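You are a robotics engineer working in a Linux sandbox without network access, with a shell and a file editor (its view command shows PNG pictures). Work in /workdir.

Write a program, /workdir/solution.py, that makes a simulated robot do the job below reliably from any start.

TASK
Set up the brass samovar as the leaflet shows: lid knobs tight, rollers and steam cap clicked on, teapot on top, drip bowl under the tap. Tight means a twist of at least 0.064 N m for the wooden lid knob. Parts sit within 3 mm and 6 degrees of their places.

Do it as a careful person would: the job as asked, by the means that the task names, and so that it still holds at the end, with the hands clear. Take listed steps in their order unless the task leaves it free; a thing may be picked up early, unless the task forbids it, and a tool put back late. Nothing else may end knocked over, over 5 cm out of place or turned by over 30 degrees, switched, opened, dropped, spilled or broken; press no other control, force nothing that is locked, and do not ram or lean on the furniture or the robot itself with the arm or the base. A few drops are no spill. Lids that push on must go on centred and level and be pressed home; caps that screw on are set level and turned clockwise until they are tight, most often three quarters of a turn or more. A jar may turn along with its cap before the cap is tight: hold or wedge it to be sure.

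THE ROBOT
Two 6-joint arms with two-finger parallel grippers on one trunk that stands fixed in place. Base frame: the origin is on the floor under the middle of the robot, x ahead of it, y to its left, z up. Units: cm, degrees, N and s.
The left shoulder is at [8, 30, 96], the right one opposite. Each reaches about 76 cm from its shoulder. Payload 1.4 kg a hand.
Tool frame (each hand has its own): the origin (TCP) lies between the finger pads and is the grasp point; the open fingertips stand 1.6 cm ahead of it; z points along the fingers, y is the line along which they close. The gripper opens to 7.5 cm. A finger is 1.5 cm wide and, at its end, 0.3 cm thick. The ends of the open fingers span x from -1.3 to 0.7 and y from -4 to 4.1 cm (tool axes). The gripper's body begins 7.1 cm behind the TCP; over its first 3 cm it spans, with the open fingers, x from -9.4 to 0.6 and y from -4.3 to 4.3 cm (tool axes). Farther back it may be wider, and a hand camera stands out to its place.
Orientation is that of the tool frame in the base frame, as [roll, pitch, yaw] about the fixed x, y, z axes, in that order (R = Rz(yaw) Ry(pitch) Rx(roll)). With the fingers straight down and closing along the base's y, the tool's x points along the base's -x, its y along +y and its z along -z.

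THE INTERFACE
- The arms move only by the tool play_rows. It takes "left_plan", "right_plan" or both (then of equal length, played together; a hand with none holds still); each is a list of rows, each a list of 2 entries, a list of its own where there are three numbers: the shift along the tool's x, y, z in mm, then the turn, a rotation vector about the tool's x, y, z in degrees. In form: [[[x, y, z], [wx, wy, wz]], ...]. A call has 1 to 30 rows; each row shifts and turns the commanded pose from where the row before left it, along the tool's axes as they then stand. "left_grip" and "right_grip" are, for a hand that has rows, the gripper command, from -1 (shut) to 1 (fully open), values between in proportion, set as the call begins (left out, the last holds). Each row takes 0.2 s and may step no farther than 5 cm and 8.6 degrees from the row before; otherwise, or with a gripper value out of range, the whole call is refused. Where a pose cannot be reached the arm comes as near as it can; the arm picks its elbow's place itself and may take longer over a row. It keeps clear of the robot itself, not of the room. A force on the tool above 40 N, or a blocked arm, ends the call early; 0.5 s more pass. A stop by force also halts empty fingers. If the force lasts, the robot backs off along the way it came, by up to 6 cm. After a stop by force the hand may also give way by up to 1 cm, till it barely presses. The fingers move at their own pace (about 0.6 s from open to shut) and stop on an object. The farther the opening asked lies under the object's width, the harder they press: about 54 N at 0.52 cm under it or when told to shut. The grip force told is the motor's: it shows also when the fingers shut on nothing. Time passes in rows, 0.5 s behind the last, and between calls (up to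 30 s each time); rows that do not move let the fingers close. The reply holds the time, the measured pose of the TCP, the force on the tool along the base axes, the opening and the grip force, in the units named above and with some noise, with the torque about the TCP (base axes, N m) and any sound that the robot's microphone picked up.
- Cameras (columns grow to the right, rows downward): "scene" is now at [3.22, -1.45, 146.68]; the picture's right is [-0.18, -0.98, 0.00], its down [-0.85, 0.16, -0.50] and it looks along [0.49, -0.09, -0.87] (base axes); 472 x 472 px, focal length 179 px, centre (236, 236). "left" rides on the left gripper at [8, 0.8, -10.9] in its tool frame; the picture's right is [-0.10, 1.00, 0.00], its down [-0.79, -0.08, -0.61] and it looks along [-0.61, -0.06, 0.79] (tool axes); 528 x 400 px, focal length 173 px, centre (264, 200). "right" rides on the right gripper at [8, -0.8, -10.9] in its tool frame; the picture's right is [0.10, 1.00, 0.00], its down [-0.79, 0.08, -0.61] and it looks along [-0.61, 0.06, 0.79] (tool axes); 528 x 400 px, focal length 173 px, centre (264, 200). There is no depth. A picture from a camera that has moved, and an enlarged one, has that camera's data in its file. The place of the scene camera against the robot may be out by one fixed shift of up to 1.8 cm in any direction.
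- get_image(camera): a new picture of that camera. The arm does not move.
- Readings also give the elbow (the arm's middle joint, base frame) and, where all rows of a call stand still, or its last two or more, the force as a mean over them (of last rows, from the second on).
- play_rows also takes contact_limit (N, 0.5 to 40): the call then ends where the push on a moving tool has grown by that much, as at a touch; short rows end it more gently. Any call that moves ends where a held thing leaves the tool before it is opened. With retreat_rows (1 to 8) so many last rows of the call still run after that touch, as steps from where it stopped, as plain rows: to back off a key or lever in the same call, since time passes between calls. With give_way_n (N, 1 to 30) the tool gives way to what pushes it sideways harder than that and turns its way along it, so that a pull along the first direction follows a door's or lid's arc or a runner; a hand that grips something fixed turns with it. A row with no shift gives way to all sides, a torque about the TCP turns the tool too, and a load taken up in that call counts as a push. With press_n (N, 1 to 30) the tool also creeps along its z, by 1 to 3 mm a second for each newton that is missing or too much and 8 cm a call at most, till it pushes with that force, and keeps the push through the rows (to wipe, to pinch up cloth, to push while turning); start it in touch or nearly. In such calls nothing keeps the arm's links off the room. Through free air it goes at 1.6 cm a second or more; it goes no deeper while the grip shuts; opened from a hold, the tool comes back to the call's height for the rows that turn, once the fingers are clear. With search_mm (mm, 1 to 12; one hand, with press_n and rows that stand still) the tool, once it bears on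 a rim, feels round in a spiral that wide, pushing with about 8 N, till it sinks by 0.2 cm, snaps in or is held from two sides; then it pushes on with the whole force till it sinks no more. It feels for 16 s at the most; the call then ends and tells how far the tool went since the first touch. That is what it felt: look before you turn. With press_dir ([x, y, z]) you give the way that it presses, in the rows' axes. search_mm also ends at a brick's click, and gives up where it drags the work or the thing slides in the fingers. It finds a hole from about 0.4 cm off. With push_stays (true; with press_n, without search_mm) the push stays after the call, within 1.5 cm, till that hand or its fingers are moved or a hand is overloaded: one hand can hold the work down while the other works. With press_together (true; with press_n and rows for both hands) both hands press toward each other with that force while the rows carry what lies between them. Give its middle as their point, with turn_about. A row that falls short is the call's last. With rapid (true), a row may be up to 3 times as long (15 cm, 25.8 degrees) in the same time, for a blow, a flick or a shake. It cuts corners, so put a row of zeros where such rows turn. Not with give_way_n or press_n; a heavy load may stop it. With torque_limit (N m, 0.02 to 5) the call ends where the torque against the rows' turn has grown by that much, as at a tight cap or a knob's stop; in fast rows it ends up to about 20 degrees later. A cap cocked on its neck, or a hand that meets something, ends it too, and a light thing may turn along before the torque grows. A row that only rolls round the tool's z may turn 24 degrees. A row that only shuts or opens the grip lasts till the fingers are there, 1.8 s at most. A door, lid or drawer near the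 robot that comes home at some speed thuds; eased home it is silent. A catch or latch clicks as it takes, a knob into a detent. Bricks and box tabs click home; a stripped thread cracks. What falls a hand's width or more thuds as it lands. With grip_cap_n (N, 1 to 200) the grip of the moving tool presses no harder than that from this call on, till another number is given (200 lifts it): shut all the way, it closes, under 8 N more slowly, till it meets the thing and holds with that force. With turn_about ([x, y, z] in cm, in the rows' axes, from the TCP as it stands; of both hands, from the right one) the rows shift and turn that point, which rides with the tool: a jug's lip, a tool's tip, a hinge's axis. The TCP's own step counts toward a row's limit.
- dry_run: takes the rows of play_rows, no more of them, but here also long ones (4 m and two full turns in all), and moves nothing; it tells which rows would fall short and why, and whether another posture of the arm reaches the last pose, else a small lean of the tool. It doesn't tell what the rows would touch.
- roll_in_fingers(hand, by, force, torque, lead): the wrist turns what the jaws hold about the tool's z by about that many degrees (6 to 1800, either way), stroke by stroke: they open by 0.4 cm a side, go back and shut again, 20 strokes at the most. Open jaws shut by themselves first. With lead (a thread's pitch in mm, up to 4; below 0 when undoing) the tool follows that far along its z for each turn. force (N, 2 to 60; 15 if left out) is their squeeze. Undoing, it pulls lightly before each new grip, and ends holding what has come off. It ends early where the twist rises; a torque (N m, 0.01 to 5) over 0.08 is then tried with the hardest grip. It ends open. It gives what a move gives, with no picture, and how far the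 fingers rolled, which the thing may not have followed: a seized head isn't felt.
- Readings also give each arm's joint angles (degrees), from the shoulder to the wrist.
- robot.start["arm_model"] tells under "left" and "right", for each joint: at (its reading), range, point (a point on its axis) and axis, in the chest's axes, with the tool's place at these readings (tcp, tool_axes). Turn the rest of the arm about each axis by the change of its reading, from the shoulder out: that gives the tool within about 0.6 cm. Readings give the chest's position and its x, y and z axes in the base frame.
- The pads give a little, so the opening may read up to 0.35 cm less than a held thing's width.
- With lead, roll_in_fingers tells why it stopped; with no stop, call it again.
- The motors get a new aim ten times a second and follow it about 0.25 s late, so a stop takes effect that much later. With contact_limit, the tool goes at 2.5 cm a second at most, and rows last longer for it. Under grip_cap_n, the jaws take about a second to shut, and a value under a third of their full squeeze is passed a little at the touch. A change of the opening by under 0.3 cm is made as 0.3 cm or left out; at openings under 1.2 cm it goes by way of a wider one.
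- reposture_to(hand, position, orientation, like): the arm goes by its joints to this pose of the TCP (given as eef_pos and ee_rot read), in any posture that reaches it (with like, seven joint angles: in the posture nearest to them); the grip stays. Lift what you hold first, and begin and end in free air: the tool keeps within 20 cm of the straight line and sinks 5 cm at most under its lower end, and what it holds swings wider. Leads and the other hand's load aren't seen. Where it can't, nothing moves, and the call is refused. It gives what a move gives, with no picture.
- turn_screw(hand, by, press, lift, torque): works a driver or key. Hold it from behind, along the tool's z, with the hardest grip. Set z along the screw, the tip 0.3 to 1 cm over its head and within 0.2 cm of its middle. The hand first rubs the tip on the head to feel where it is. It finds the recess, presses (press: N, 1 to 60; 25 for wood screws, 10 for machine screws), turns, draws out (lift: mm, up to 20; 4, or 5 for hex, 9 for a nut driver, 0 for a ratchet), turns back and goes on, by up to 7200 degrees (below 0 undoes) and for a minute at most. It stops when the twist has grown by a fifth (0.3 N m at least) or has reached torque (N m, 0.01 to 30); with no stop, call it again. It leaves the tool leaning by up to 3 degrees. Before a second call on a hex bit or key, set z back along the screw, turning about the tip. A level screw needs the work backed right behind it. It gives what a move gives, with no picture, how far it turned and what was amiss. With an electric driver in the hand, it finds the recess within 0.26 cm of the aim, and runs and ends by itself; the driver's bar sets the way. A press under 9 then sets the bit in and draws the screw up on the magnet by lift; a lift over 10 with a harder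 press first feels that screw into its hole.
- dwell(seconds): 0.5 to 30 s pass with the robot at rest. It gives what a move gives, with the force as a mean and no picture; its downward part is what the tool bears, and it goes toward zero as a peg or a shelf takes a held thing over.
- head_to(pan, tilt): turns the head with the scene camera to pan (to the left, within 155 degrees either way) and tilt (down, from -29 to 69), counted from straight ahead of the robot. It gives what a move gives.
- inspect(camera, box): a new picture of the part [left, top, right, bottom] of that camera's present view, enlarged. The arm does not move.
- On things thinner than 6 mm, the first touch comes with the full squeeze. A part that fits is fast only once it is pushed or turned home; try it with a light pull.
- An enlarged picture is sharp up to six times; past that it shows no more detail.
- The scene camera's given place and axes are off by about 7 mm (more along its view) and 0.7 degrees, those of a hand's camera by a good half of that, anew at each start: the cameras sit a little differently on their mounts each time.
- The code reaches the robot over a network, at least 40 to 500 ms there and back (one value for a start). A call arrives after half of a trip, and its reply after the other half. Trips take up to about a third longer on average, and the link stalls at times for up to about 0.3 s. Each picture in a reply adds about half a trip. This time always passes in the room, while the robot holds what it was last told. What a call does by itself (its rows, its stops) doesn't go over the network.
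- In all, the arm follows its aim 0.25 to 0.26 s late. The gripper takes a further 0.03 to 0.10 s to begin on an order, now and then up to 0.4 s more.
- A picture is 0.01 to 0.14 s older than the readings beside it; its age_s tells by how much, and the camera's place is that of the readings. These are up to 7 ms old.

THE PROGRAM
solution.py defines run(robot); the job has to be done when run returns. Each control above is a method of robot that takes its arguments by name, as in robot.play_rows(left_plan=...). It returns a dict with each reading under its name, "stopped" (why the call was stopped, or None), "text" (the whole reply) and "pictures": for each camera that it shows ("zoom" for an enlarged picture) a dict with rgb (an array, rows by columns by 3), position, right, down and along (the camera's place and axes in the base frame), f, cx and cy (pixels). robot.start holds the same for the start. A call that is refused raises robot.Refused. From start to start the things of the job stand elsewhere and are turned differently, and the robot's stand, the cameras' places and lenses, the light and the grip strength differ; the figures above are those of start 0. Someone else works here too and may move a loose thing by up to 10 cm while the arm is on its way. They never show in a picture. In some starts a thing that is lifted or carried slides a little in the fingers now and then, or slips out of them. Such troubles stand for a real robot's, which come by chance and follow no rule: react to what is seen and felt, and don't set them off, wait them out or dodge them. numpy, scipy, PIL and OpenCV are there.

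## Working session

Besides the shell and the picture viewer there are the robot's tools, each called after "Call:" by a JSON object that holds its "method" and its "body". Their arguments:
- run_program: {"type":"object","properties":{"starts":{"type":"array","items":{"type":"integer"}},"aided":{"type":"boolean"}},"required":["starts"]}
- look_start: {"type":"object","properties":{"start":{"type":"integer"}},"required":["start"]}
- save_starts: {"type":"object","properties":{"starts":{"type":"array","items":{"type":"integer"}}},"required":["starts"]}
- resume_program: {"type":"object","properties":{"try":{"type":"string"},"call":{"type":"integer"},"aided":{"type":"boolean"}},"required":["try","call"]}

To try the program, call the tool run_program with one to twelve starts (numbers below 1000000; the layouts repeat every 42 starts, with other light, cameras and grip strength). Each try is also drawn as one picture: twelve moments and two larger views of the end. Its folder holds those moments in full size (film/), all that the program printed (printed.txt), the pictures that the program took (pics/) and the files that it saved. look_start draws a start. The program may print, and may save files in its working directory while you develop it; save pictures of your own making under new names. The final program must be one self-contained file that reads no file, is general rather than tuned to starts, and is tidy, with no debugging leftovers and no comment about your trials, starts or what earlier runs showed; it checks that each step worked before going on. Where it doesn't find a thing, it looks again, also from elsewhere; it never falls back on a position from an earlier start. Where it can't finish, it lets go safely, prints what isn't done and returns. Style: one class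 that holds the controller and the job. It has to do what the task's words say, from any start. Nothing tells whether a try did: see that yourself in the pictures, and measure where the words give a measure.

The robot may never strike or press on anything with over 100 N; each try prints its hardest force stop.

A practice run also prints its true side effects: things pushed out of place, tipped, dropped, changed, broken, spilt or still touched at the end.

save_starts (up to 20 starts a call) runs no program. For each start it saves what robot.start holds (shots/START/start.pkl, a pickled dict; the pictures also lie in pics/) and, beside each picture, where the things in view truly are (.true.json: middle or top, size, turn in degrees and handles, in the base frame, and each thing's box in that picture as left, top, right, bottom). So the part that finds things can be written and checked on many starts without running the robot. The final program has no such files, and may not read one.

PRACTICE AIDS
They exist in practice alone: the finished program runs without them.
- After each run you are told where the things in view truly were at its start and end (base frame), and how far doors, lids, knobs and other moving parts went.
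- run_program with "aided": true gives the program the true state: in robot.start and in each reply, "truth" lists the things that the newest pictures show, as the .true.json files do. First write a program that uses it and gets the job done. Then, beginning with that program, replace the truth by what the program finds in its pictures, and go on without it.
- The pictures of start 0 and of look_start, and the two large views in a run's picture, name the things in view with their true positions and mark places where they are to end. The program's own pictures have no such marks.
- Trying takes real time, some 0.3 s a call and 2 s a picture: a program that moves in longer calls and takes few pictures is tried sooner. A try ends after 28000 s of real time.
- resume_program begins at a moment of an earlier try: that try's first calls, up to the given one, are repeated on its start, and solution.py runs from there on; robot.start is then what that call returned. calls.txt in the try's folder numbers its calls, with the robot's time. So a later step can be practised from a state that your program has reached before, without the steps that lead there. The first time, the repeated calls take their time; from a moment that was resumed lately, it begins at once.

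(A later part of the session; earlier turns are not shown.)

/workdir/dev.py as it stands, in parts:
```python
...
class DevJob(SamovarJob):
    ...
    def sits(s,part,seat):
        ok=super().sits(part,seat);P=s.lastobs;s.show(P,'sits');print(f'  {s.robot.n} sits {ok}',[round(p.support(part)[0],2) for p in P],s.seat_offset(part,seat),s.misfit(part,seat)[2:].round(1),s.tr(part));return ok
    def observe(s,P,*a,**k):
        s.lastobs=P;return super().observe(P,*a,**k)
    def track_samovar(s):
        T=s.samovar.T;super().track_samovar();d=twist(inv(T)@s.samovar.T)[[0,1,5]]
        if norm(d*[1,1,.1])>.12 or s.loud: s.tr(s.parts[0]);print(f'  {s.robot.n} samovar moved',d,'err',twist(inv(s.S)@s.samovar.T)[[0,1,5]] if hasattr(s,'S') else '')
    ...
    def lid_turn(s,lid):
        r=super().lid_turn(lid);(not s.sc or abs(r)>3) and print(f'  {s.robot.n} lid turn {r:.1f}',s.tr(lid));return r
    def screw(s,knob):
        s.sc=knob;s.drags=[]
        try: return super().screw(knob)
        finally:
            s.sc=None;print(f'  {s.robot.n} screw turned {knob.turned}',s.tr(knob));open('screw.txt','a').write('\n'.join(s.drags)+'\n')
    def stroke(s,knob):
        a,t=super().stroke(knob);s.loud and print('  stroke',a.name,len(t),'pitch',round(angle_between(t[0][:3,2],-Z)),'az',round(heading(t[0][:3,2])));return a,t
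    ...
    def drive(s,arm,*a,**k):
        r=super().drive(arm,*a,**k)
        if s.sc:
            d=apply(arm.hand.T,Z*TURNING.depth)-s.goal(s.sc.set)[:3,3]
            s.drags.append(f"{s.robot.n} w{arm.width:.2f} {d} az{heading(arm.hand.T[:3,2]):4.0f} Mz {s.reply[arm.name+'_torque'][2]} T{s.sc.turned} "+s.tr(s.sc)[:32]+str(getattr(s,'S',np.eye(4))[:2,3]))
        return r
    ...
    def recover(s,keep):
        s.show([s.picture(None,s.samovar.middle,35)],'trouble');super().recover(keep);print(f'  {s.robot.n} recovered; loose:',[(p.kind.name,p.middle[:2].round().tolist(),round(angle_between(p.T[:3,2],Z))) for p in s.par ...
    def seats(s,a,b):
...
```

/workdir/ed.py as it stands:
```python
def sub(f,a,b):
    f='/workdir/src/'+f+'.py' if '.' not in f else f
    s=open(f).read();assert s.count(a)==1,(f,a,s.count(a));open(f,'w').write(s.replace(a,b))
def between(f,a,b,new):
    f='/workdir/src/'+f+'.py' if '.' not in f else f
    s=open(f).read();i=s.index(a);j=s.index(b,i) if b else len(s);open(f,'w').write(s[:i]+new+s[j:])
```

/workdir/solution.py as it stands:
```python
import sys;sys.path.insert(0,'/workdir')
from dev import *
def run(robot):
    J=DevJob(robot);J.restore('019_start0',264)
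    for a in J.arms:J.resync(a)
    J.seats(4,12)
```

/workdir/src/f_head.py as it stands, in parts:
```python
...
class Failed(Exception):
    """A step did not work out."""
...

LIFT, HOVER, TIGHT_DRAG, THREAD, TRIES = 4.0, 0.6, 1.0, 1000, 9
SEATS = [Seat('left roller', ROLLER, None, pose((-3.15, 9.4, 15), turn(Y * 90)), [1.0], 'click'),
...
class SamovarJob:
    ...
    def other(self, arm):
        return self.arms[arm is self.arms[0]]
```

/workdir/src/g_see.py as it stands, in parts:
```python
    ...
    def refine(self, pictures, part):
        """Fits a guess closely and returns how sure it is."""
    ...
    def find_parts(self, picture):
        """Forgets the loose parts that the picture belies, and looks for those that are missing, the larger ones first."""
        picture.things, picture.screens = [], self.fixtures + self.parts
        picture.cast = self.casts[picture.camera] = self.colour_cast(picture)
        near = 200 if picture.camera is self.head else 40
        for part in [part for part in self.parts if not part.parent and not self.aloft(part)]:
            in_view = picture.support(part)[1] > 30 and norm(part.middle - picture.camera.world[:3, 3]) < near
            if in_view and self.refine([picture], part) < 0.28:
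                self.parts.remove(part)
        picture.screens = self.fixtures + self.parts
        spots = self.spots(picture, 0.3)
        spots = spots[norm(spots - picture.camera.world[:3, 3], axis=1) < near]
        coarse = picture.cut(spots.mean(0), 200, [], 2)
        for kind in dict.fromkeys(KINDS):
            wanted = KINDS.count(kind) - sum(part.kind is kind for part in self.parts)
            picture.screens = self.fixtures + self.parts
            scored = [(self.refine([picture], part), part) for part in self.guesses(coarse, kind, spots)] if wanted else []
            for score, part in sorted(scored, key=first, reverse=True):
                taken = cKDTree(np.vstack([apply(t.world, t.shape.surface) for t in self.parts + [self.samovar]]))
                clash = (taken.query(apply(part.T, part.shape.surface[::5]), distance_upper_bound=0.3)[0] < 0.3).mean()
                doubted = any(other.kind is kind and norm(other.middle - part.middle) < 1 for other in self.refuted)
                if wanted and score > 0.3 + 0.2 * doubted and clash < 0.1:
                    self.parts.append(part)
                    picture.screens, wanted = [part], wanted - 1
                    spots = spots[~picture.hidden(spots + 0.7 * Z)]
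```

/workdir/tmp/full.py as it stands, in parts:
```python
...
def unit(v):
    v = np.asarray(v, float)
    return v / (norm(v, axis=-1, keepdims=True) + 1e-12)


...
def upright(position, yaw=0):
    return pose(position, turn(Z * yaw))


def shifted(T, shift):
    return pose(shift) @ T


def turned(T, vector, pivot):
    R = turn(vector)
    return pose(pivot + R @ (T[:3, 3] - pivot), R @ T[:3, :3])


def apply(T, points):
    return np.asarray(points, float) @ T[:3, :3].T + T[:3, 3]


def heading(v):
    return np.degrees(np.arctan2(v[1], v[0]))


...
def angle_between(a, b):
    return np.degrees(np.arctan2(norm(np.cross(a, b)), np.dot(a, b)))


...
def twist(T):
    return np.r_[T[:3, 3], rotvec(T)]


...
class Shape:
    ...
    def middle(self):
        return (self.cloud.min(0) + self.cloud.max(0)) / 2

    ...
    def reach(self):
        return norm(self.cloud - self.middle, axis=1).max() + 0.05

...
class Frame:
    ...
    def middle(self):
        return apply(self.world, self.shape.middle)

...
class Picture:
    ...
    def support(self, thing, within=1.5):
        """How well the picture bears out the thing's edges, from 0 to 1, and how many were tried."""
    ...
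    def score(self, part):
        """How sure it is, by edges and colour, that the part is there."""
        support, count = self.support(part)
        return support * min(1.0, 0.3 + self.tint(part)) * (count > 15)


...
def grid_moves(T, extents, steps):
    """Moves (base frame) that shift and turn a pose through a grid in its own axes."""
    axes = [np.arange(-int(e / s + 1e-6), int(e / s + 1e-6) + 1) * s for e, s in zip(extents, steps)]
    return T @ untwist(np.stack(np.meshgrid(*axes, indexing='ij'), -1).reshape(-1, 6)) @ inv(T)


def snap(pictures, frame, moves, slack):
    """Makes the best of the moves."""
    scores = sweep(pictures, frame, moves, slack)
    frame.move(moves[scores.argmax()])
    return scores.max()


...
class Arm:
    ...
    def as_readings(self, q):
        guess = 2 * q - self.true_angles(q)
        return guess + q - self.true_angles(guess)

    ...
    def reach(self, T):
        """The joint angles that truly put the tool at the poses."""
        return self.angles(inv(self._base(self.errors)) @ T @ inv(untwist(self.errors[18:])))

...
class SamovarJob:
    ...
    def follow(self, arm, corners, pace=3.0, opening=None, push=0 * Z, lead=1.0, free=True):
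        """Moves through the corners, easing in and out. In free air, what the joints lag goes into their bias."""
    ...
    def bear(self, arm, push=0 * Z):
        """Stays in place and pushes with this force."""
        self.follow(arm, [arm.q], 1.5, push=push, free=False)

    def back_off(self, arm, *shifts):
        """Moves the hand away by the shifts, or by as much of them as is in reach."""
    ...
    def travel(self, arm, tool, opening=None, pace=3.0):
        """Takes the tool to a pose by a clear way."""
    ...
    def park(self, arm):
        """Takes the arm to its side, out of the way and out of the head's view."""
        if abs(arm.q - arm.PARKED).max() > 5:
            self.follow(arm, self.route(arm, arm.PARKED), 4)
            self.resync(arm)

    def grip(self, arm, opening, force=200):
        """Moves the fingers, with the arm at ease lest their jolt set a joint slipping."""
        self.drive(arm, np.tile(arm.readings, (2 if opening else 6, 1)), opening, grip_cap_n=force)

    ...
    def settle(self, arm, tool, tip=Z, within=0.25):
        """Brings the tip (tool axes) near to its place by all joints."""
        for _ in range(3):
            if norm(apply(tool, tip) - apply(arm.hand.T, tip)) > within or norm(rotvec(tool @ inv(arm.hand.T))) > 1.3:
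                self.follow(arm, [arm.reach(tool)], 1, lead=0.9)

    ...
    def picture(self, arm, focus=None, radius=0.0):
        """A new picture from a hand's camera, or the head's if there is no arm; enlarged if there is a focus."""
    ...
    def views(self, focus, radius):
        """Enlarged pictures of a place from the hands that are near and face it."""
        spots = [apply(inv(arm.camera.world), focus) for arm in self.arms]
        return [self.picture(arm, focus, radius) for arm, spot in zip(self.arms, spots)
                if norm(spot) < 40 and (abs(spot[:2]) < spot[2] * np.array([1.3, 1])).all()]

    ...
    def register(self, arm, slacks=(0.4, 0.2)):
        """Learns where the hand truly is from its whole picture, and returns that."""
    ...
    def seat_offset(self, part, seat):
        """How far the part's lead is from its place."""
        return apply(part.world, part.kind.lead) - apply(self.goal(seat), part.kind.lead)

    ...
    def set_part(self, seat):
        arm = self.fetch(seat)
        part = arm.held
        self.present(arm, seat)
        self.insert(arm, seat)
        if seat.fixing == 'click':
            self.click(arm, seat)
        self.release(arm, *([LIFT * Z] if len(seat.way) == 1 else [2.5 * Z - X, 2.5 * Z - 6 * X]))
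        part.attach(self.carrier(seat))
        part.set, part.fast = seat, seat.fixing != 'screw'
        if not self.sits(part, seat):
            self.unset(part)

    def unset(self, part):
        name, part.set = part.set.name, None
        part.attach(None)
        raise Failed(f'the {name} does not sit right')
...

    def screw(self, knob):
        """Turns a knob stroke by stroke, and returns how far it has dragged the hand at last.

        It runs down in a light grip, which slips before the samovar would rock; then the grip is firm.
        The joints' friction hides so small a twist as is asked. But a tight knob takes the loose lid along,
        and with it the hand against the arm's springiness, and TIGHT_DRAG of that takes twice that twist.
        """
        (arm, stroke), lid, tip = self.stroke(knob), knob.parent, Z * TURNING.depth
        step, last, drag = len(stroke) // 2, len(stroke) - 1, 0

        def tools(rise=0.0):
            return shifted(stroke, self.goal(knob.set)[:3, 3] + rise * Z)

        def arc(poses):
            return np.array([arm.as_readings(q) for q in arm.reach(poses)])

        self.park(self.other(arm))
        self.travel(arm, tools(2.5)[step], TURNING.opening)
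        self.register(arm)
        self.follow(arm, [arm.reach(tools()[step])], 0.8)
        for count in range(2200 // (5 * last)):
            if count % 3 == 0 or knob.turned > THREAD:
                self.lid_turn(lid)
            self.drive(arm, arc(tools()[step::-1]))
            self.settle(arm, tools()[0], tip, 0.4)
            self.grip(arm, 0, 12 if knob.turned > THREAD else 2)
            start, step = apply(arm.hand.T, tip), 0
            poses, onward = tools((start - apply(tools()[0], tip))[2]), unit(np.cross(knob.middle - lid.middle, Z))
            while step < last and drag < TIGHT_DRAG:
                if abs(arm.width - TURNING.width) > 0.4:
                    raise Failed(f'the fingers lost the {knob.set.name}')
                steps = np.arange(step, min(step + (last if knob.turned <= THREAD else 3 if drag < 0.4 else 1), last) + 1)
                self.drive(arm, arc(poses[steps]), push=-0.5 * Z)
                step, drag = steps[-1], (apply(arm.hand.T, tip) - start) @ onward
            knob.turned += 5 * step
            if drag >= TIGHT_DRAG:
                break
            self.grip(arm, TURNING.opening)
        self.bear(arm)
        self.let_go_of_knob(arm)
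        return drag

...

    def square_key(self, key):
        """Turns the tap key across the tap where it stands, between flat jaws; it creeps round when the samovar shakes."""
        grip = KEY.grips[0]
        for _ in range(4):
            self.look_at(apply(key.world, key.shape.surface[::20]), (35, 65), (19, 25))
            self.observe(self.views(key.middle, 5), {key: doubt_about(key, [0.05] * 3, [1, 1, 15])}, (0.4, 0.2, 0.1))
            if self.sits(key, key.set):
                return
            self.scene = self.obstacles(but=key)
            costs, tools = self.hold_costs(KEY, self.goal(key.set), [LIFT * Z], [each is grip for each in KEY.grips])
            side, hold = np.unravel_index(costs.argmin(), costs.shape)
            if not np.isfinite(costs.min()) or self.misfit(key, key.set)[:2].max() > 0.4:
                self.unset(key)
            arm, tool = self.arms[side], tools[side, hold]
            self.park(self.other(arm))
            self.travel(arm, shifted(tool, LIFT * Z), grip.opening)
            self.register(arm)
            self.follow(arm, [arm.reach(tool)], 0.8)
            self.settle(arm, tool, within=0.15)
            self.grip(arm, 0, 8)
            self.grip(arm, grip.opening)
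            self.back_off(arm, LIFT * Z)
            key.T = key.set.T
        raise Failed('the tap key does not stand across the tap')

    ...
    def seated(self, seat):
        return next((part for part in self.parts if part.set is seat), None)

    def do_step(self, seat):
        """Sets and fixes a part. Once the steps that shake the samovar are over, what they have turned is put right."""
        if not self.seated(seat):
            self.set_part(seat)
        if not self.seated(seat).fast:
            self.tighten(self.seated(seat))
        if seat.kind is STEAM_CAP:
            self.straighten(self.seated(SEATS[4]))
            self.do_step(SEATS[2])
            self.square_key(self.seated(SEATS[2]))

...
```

```bash
cd /workdir && python3 - <<'E'
from ed import *
between('k_job',"    def screw(","    def square_key(",'''    def screw(self, knob):
        """Turns a knob stroke by stroke, and returns how far it has dragged the hand at last.

        It runs down in a light grip, which slips before the samovar would rock; then the grip is firm.
        The joints' friction hides so small a twist as is asked. But a tight knob takes the loose lid along,
        and with it the hand against the arm's springiness; TIGHT_DRAG of that takes well over that twist.
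        """
        (arm, stroke), lid, tip = self.stroke(knob), knob.parent, Z * TURNING.depth
        step, last, drag = len(stroke) // 2, len(stroke) - 1, 0

        def tools(rise=0.0):
            return shifted(stroke, self.goal(knob.set)[:3, 3] + rise * Z)

        def arc(poses):
            return np.array([arm.as_readings(q) for q in arm.reach(poses)])

        self.reach_for_knob(arm, tools()[step])
        for count in range(2200 // (5 * last)):
            firm = knob.turned > THREAD
            if (count % 3 == 0 or firm) and abs(self.lid_turn(lid)) > 15:
                break
            self.drive(arm, arc(tools()[step::-1]))
            self.settle(arm, tools()[0], tip, 0.4)
            self.grip(arm, 0, min(14 + (knob.turned - THREAD) / 80, 20) if firm else 2)
            start, step = apply(arm.hand.T, tip), 0
            poses, onward = tools((start - apply(tools()[0], tip))[2]), unit(np.cross(knob.middle - lid.middle, Z))
            while step < last and drag < TIGHT_DRAG + 0.3:
                if abs(arm.width - TURNING.width) > 0.4:
                    raise Failed(f'the fingers lost the {knob.set.name}')
                steps = np.arange(step, min(step + (last if not firm else 3 if drag < 0.4 else 1), last) + 1)
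                self.drive(arm, arc(poses[steps]), push=-0.5 * Z)
                step, drag = steps[-1], firm * (apply(arm.hand.T, tip) - start) @ onward
            knob.turned += 5 * step
            if drag > 0.45:
                break
            self.grip(arm, TURNING.opening)
        self.let_go_of_knob(arm)
        return drag

    def reach_for_knob(self, arm, tool):
        self.park(self.other(arm))
        self.travel(arm, shifted(tool, 2.5 * Z), TURNING.opening)
        self.register(arm)
        self.settle(arm, shifted(tool, 2 * Z), Z * TURNING.depth, 0.6)
        self.follow(arm, [arm.reach(tool)], 0.8)

    def let_go_of_knob(self, arm):
        self.bear(arm)
        self.grip(arm, TURNING.opening)
        self.back_off(arm, 2.5 * Z - 2 * arm.hand.T[:3, 2])

    def lid_turn(self, lid):
        """Measures by how many degrees the lid has turned from its place, and sees that its knobs are on."""
        self.track_samovar()
        pictures = self.views(lid.middle + Z, 8) + [self.picture(None, lid.middle + Z, 8)]
        for extent in (75, 12):
            snap(pictures, lid, grid_moves(lid.world, (0, 0, 0, 0, 0, extent), np.ones(6)), 0.15)
            self.observe(pictures, {lid: [0.03, 0.03, 0.02, 0.2, 0.2, 2]}, (0.15, 0.07))
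        for knob in [part for part in self.parts if part.parent is lid and part.kind is KNOB]:
            supports = [support for support, count in (picture.support(knob) for picture in pictures) if count > 25]
            if supports and max(supports) < 0.22:
                self.unset(knob)
        return heading(lid.T[:3, 0])

    def straighten(self, knob):
        """Turns the lid back to its place by a knob, with the jaws as a fork. The hand aims the farther the more it trails."""
        lid, tip, play = knob.parent, Z * TURNING.depth, 0.12
        for count in range(7):
            error = self.lid_turn(lid)
            if abs(error) < 2 + 0.3 * count:
                return
            arm, tools = self.stroke(knob)
            tool = shifted(min(tools, key=lambda T: abs(T[:3, 1] @ (knob.middle - lid.middle))), self.goal(knob.set)[:3, 3])
            self.reach_for_knob(arm, tool)
            self.grip(arm, TURNING.width + 2 * play)
            move = apply(turned(np.eye(4), Z * np.clip(-error, -22, 22), lid.middle), knob.middle) - knob.middle
            way, beyond = unit(move), 0.0
            goal = shifted(tool, move + play * way + Z * (arm.hand.T[2, 3] - tool[2, 3]))
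            for _ in range(5):
                self.follow(arm, [arm.reach(shifted(goal, min(beyond, 2.5) * way))], 0.6, free=False)
                left = (apply(goal, tip) - apply(arm.hand.T, tip)) @ way
                if left < 0.07:
                    break
                beyond += 0.9 * left
            lid.T = lid.T @ upright((0, 0, 0), np.clip(-error, -22, 22))
            self.let_go_of_knob(arm)
        raise Failed('the ring lid does not turn to its place')

    def tighten(self, knob):
        """Screws a knob down. It counts as tight once it is seen to have sunk and to have taken the lid along."""
        seat, lid = knob.set, knob.parent
        if abs(self.lid_turn(lid)) > 5:
            self.straighten(knob)
        before = heading(lid.T[:3, 0])
        drag = self.screw(knob)
        knob.T = seat.T
        lid.T = lid.T @ upright((0, 0, 0), -np.degrees(drag / 4.6))
        along = before - self.lid_turn(lid)
        knob.fast = drag > TIGHT_DRAG and along > 6 and self.sits(knob, seat) and self.seat_offset(knob, seat)[2] < 0.17
        knob.T = seat.T
        if not knob.fast:
            raise Failed(f'the {seat.name} is not tight yet')

''')
sub('f_head',"4.0, 0.6, 1.0, 1000, 9","4.0, 0.6, 0.7, 1000, 9")
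sub('k_job','''        if not self.sits(part, seat):
            self.unset(part)

    def unset(self, part):
        name, part.set = part.set.name, None
''','''        if not self.sits(part, seat) or not part.fast and self.seat_offset(part, seat)[2] < 0.12:
            self.unset(part)

    def unset(self, part):
        name, part.set, part.turned = part.set.name, None, 0
''')
sub('k_job','''        if seat.kind is STEAM_CAP:
            self.straighten(self.seated(SEATS[4]))
''','''        if seat.kind in (KNOB, STEAM_CAP):
            self.straighten(self.seated(seat if seat.kind is KNOB else SEATS[4]))
        if seat.kind is STEAM_CAP:
''')
sub('g_see',"if in_view and self.refine([picture], part) < 0.28:","if in_view and picture.score(part) < 0.35 and self.refine([picture], part) < 0.28:")
sub('dev.py',"(not s.sc or abs(r)>3) and print(","(not s.sc or abs(r)>6) and print(")
sub('dev.py',"        try: return super().screw(knob)\n","        d=None\n        try: d=super().screw(knob);return d\n")
sub('dev.py',"screw turned {knob.turned}'","screw turned {knob.turned} drag {d and round(d,2)}'")
sub('dev.py',"print(f'  {s.robot.n} recovered; loose:',[(p.kind.name,p.middle[:2].round().tolist(),round(angle_between(p.T[:3,2],Z))) for p in s.parts if not p.parent])","print(f'  {s.robot.n} recovered; loose:',' '.join(f'{p.kind.name.split()[-1]}({p.middle[0]:.0f},{p.middle[1]:.0f},t{angle_between(p.T[:3,2],Z):.0f})' for p in s.parts if not p.parent))")
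E
python3 -c "import dv"
```

```text
(no output)
```

Call:
{"method": "resume_program", "body": {"try": "019_start0", "call": 264, "aided": true}}

```text
start 0: the program ran to its end; ended at 2965 s after 1479 calls; force stops 0; side effects: none; picture: runs/035_start0/film.png
truly, at the start (base frame, cm): brass charcoal samovar middle [53.0, -8.0, 84.3], turned -90.0 degrees; brass ring lid middle [50.0, 13.3, 76.2], turned 20.0 degrees; brass tap key middle [62.8, 25.3, 77.0], turned -145.0 degrees; flue cap middle [53.9, -28.4, 76.2], turned 178.0 degrees; brass crown middle [42.7, -30.0, 78.0], turned 178.0 degrees; little blue teapot middle [46.1, -52.2, 77.5], turned -25.0 degrees; little teapot lid middle [37.2, -19.4, 75.9], turned -63.0 degrees; brass drip bowl middle [53.6, -36.2, 76.5], turned 178.0 degrees; wooden lid knob middle [54.7, 30.2, 76.2], turned 116.0 degrees; wooden handle roller middle [43.7, 24.7, 75.8], turned 90.0 degrees; wooden lid knob middle [35.8, 32.0, 75.2], turned -167.0 degrees; wooden handle roller middle [53.5, 24.7, 75.8], turned 90.0 degrees; small steam cap middle [50.0, -23.1, 75.7], turned 178.0 degrees; striped cutting board middle [48.5, 19.5, 75.3], turned 0.0 degrees; dark green enamel board middle [47.9, -34.8, 74.5], turned 178.0 degrees
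truly, at the end (base frame, cm): brass charcoal samovar middle [53.0, -9.3, 84.3], turned -80.0 degrees; brass ring lid middle [56.4, -8.6, 91.8], turned -81.0 degrees; brass tap key middle [46.7, -10.5, 84.6], turned -80.0 degrees; flue cap middle [56.3, -8.6, 95.2], turned -90.0 degrees; brass crown middle [56.4, -8.6, 94.7], turned -55.0 degrees; little blue teapot middle [56.5, -8.6, 100.5], turned -79.0 degrees; little teapot lid middle [37.2, -19.4, 75.9], turned -63.0 degrees; brass drip bowl middle [53.6, -36.2, 76.5], turned 178.0 degrees; wooden lid knob middle [57.1, -13.2, 92.9], turned -56.0 degrees; wooden handle roller middle [54.6, 0.5, 89.0], turned 100.0 degrees; wooden lid knob middle [55.6, -4.1, 92.9], turned 96.0 degrees; wooden handle roller middle [57.9, -18.0, 89.0], turned -80.0 degrees; small steam cap middle [51.8, -9.3, 92.5], turned -150.0 degrees; samovar leaflet middle [76.4, 20.0, 87.3], turned -90.0 degrees; striped cutting board middle [48.5, 19.5, 75.3], turned 0.0 degrees
truly, parts that move: noodle machine crank turns from 0 (shut) to 360 (open) degrees: 0 at the start, 0 to 0 on the way, 0 at the end
. ] bias [-0.  -0.6 -0.4 -1.1  0.  -0. ]
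  1591 sits False [0.54, 0.58, 0.63] [0.16 0.14 0.55] [0.8 0.6] true [ 0.27  0.06 26.5 ] y-78 t0 err [0.1 0.1 0. ]
Trouble: the teapot does not sit right.
  1610 recovered; loose: teapot(58,-11,t1) bowl(54,-39,t0) lid(38,-22,t18)
  1610 pick teapot right tilt 45 grip 5.1 1.1
  1629 watch [0.37, 0.44] [ 0.05 -0.04  3.13] d 0.23 rot [2.1 0.1] true [ 0.27  0.06 29.1 ] y-79 t1 err [-0.  0.  0.]
  1629 present tilt 44 in hand [0.11 0.03 0.14]
  1634 watch [0.41, 0.45] [0.34 0.32 1.88] d 0.32 rot [0.9 0.9] true [ 0.38  0.15 27.9 ] y-79 t3 err [ 0.   0.2 -0. ]
  1647 enter 1.3 False [0.21 0.04 0.56] F [-2.3, 0.1, 2.2] rot [1.2 0.1] bias [ 0.  -0.9  0.2 -1.8  0.1  0.1]
  1652 watch [0.39, 0.44] [-0.13 -0.07  2.06] d 0.25 rot [1.6 0.3] true [ 0.15 -0.02 28.1 ] y-79 t0 err [ 0.   0.1 -0. ]
  1655 enter 1.3 False [ 0.01 -0.14  0.55] F [-3.6, -0.9, -0.1] rot [3.4 0.1] bias [ 0.  -0.8 -0.8 -1.3  0.1  0.1]
  1665 enter 1.3 True [-0.03 -0.07  0.46] F [-2.5, -0.5, 1.1] rot [2.2 0.2] bias [ 0.  -0.9 -0.4 -1.4  0.1  0.1]
  1671 watch [0.43, 0.46] [0.03 0.07 0.67] d 0.24 rot [1.4 0.1] true [ 0.15 -0.02 26.6 ] y-79 t2 err [0.1 0.2 0.1]
  1678 sits False [0.49, 0.51, 0.69] [0.07 0.06 0.59] [0.3 0.4] true [ 0.27  0.06 26.5 ] y-79 t0 err [0.1 0.1 0.1]
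Trouble: the teapot does not sit right.
  1697 recovered; loose: teapot(58,-11,t0) bowl(54,-39,t0) lid(38,-22,t18)
  1697 pick teapot right tilt 50 grip 5.1 1.1
  1716 watch [0.39, 0.44] [0.4  0.05 2.47] d 1.02 rot [3.5 0.8] true [ 0.17  0.08 28.4 ] y-79 t4 err [0.1 0.1 0. ]
  1716 present tilt 54 in hand [ 0.23  0.01 -0.01]
  1724 watch [0.39, 0.45] [ 0.04 -0.14  2.59] d 0.24 rot [1.3 0.5] true [-0.06 -0.08 28.6 ] y-79 t2 err [ 0.1  0.1 -0. ]
  1730 enter 1.3 True [0.34 0.18 0.51] F [-4.4, -1.6, -0.5] rot [1.6 0.4] bias [ 0.  -0.7 -0.5 -1.4  0.3 -0.1]
  1736 watch [0.44, 0.44] [0.08 0.19 0.62] d 0.26 rot [1.2 0.1] true [ 0.19  0.18 26.6 ] y-79 t0 err [ 0.2  0.1 -0.1]
  1743 sits False [0.49, 0.62, 0.59] [0.1  0.07 0.61] [0.4 0.9] true [ 0.17  0.08 26.5 ] y-79 t0 err [0.1 0.1 0. ]
Trouble: the teapot does not sit right.
  File "/workdir/dev.py", line 107, in seats
    for seat in SEATS[a:b]: s.attempt(s.do_step,seat)
                            
  File "/workdir/dev.py", line 102, in attempt
    super().attempt(step,*a);s.checkpoint(a[0].name if a else step.__name__)
    
  File "/workdir/tmp/full.py", line 1977, in attempt
    raise Failed(trouble)
dv.Failed: the teapot does not sit right
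```

```bash
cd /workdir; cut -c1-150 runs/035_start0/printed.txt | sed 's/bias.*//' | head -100
```

```text
  272 pick lid knob left tilt 45 grip 2.15 1.1
  290 watch [0.64, 0.55] [ 0.3  -0.43  1.91] d 0.54 rot [7.6 0. ] true [ 0.2  4.4 20.8] y88 t7 err [-0. -0.  0.]
  290 present tilt 50 in hand [-0.16 -0.01  0.25]
  296 enter 1.0 True [0.31 0.08 0.12] F [-3.6, 3.2, 2.5] rot [1.4 0. ] 
  300 watch [0.55, 0.59] [-0.02 -0.01  0.25] d 0.27 rot [0.9 0. ] true [ 0.2  4.6 19.1] y86 t0 err [-0.1 -0.   0.1]
  307 sits True [0.5, 0.63, 0.71] [-0.01  0.02  0.26] [0.1 0. ] true [ 0.2  4.6 19.1] y86 t0 err [-0.1  0.   0.1]
  311 lid turn -1.7 true [ 0.1  0.  17.8] y-91 t0 err [-0.1  0.   0. ]
  350 lid turn -7.1 true [-0.1  0.  17.8] y-97 t0 err [ 0.  0. -0.]
  365 lid turn -8.2 true [ 0.   0.  17.8] y-98 t0 err [ 0. -0. -0.]
  380 lid turn -10.1 true [ 0.1 -0.1 17.8] y-100 t0 err [-0.  0. -0.]
  391 lid turn -11.1 true [ 0.1  0.  17.8] y-102 t0 err [-0.   0.  -0.1]
  401 screw turned 1125 drag 0.59 true [ 1.6  4.3 18.9] y72 t0 err [-0.6  0.3  0.1]
  404 lid turn -21.1 true [-0.1  0.  17.8] y-111 t0 err [0. 0. 0.]
Trouble: the left knob is not tight yet.
  422 recovered; loose: teapot(46,-55,t1) crown(43,-32,t0) bowl(54,-39,t0) lid(38,-22,t18) cap(54,-31,t1) knob(55,28,t0) cap(50,-25,t0)
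  424 lid turn -21.1 true [-0.1  0.  17.8] y-111 t0 err [ 0.  0. -0.]
  426 lid turn -21.2 true [-0.1  0.  17.8] y-111 t0 err [ 0.  0. -0.]
  438 samovar moved [-0.1  -0.08  1.2 ] err [ 0.48 -2.42 -0.4 ]
  440 lid turn -7.4 true [-0.1   0.04 17.8 ] y-96 t0 err [-0.  -0.1  0. ]
  453 lid turn -0.2 true [-0.1   0.04 17.8 ] y-89 t0 err [ 0.  -0.1  0. ]
  475 screw turned 1200 drag 0.75 true [ 1.08  4.42 18.9 ] y73 t0 err [-1.2  0.2 -0. ]
  478 lid turn -15.5 true [-0.1  -0.06 17.8 ] y-104 t0 err [-0.  0.  0.]
  481 sits True [0.52, 0.74] [-0.01 -0.03 -0.01] [1.2 0. ] true [ 1.08  4.42 18.9 ] y73 t0 err [ 0. -0.  0.]
  484 lid turn -15.7 true [-0.1  -0.06 17.8 ] y-104 t0 err [-0.  0. -0.]
  496 lid turn -4.3 true [-0.1  -0.06 17.8 ] y-93 t0 err [ 0. -0.  0.]
  508 lid turn -0.1 true [-0.1  -0.06 17.8 ] y-89 t0 err [0. 0. 0.]
CK 509 left knob t=924 cpu=27
  513 pick lid knob left tilt 0 grip 2.15 1.1
  535 pick lid knob right tilt 37 grip 2.15 1.1
  551 hold 0.29 w2.04 [ 0.06 -0.02 -0.5 ] [-0.1  4.1  0.2]
  556 watch [0.18, 0.34] [-0.64 -0.65  1.96] d 0.56 rot [16.4  0. ] true [-0.28 -4.36 20.7 ] y-68 t5 err [-0.3 -0.6  0.1]
  556 present tilt 43 in hand [ 0.23  0.04 -0.59]
  559 watch [0.18, 0.44] [0.24 0.34 1.73] d 0.4 rot [6.4 0. ] true [ 0.33 -3.97 20.8 ] y-65 t21 err [-0.2 -0.5 -0.2]
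  565 watch [0.33, 0.51] [0.43 0.41 1.2 ] d 0.54 rot [14.8  0. ] true [ 0.12 -4.46 20.1 ] y-61 t20 err [ 0.1 -0.   0. ]
  574 watch [0.54, 0.46] [0.28 0.3  1.05] d 0.21 rot [19.1  0. ] true [-0.08 -4.66 19.9 ] y-62 t19 err [0.1 0.  0.1]
  583 enter 1.0 True [0.21 0.19 0.27] F [-0.4, -0.7, 3.4] rot [18.2  0. ] 
  587 watch [0.54, 0.25] [-0.13 -0.07  0.2 ] d 0.25 rot [3.6 0. ] true [-0.18 -4.76 19.1 ] y-69 t0 err [0.1 0.1 0.1]
  594 sits True [0.39, 0.32, 0.0] [-0.18 -0.08  0.17] [2.1 0. ] true [-0.18 -4.76 19.1 ] y-69 t0 err [0.1 0.1 0.1]
  598 lid turn -0.7 true [-0.   -0.16 17.8 ] y-91 t0 err [0.  0.2 0.1]
  636 samovar moved [-0.59  0.12  4.36] err [ 0.24 -2.51 -1.13]
  653 lid turn -10.2 true [-0.09 -0.05 17.8 ] y-95 t0 err [0.1 0.  0. ]
  668 lid turn -15.9 true [-0.09 -0.05 17.8 ] y-100 t0 err [ 0.  0. -0.]
  671 screw turned 900 drag 0.0 true [-1.35 -4.44 18.9 ] y129 t0 err [-0.1 -0.1  0.1]
  674 lid turn -15.7 true [-0.09 -0.05 17.8 ] y-100 t0 err [-0. -0.  0.]
Trouble: the right knob is not tight yet.
  692 recovered; loose: teapot(46,-55,t1) crown(43,-32,t0) bowl(54,-39,t0) lid(38,-22,t18) cap(54,-31,t1) cap(50,-25,t0)
  694 lid turn -15.7 true [-0.09 -0.05 17.8 ] y-100 t0 err [-0. -0. -0.]
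  696 lid turn -15.7 true [-0.09 -0.05 17.8 ] y-100 t0 err [-0. -0. -0.]
  709 lid turn -5.8 true [ 0.11 -0.07 17.8 ] y-91 t0 err [-0.1  0.   0.1]
  722 lid turn -1.8 true [ 0.11 -0.07 17.8 ] y-87 t0 err [-0.1  0.   0.1]
  738 samovar moved [ 0.21 -0.11  1.14] err [ 0.2  -2.48 -0.86]
  740 lid turn -9.2 true [ 0.02 -0.02 17.8 ] y-92 t0 err [ 0.  -0.1  0.1]
  750 screw turned 1125 drag 0.72 true [-2.43 -3.87 18.9 ] y-88 t0 err [ 1.8 -0.7  0.1]
  751 samovar moved [ 0.2  -0.16  0.91] err [ 0.17 -2.59 -0.95]
  753 lid turn -32.2 true [ 0.04  0.02 17.8 ] y-114 t0 err [ 0. -0.  0.]
  756 sits True [0.56, 0.42] [-0.01  0.    0.01] [0.4 0. ] true [-2.43 -3.87 18.9 ] y-88 t0 err [ 0. -0.  0.]
  759 lid turn -32.2 true [ 0.04  0.02 17.8 ] y-114 t0 err [-0. -0. -0.]
  773 lid turn -10.2 true [ 0.12 -0.03 17.8 ] y-93 t0 err [-0.1  0.   0. ]
  785 samovar moved [ 0.26 -0.35  2.87] err [ 0.13 -2.56 -0.35]
  787 lid turn -19.3 true [ 0.13 -0.12 17.8 ] y-99 t0 err [-0.1  0.   0.1]
  800 lid turn -7.5 true [ 0.15 -0.02 17.8 ] y-88 t0 err [-0.1 -0.   0.1]
  813 lid turn -1.5 true [ 0.15 -0.02 17.8 ] y-81 t0 err [-0.1 -0.   0.1]
CK 814 right knob t=1506 cpu=75
  818 pick steam cap right tilt 23 grip 1.5 1.1
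  839 present tilt 24 in hand [-0.07  0.01  0.23]
  859 enter 0.8 True [0.09 0.01 0.1 ] F [-3.7, -2.3, -1.2] rot [1. 0.] 
  872 HEARD snap [np.float64(0.0), np.float64(20.0)]
  880 sits True [0.66, 0.64, 0.6] [ 0.02 -0.01  0.03] [0.7 0. ] true [-4.5   0.09 18.5 ] y-150 t0 err [ 0. -0. -0.]
  884 lid turn -2.0 true [ 0.15 -0.02 17.8 ] y-81 t0 err [-0.1 -0.   0.1]
  893 sits False [0.43, 0.61] [-0.08  0.02  0.08] [ 1.2 11. ] true [-9.71 -0.11 10.6 ] y-92 t0 err [-0.1  0.1  0.1]
  906 sits True [0.46, 0.39] [ 0.15 -0.04  0.04] [1.2 0.5] true [-9.71 -0.11 10.6 ] y-80 t0 err [-0.   0.1  0.1]
CK 907 steam cap t=1665 cpu=88
  911 pick flue cap right tilt 35 grip 1.55 1.1
  930 present tilt 35 in hand [-0.01 -0.01 -0.09]
  945 enter 0.6 True [-0.02  0.09 -0.09] F [-4.3, -0.8, -0.9] rot [1.3 0. ] 
  956 sits True [0.5, 0.56, 0.56] [ 0.03  0.03 -0.06] [0.4 0. ] true [ 0.05  0.   21.2 ] y-90 t0 err [-0.  0.  0.]
CK 957 flue cap t=1744 cpu=96
  964 pick crown right tilt 40 grip 0.37 1.1
  983 present tilt 39 in hand [-0.83 -0.09  0.75]
  992 enter 3.7 True [-0.07  0.04  2.16] F [-0.1, -1.0, -0.3] rot [2.2 0. ] 
  999 enter 1.25 True [-0.07  0.02  0.09] F [0.5, 0.1, -0.2] rot [1.6 0. ] 
  1010 sits True [0.6, 0.74, 0.76] [-0.06 -0.06 -0.09] [0.1 0. ] true [ 0.13 -0.12 20.7 ] y-56 t0 err [-0.1  0.   0. ]
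CK 1011 crown t=1836 cpu=105
  1018 pick teapot right tilt 50 grip 5.1 1.1
  1021 sight 0.61 moved [0.02 0.58 0.21] 0 err [-0.4  0.5  0. ]
  1037 present tilt 53 in hand [ 0.17 -0.03  0.05]
  1040 watch [0.41, 0.44] [-0.28  0.24  1.65] d 0.25 rot [0.3 0.1] true [-0.01  0.21 27.7 ] y-79 t1 err [-0.1  0.2 -0.1]
  1053 enter 1.3 True [0.06 0.21 0.52] F [-0.8, -1.3, 3.1] rot [0.7 0.2] 
  1066 sits False [0.48, 0.59, 0.6] [0.1  0.08 0.59] [0.8 0.2] true [ 0.35 -0.05 26.5 ] y-79 t0 err [-0.1  0.2  0.1]
Trouble: the teapot does not sit right.
  1086 recovered; loose: teapot(57,-11,t1) bowl(54,-39,t0) lid(38,-22,t18)
  1086 pick teapot right tilt 46 grip 5.1 1.1
  1090 sight 0.53 moved [-0.2   0.02 -0.15] 0 err [-0.3  0.2 -0.1]
  1092 sight 0.51 moved [0.24 0.05 0.12] 0 err [-0.1  0.2  0. ]
  1107 watch [0.47, 0.42] [-0.03  0.1   2.28] d 0.26 rot [1.5 1.8] true [ 0.15 -0.02 28.3 ] y-78 t1 err [-0.   0.2 -0. ]
  1107 present tilt 45 in hand [0.05 0.02 0.24]
  1123 enter 1.3 True [0.14 0.07 0.4 ] F [-4.4, -1.7, -0.8] rot [1.5 0.3] 
  1136 sits False [0.51, 0.51, 0.68] [ 0.15 -0.02  0.54] [0.6 0. ] true [ 0.35 -0.05 26.5 ] y-80 t0 err [-0.   0.1  0. ]
Trouble: the teapot does not sit right.
  1156 recovered; loose: teapot(57,-11,t1) bowl(54,-39,t0) lid(38,-22,t18)
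```

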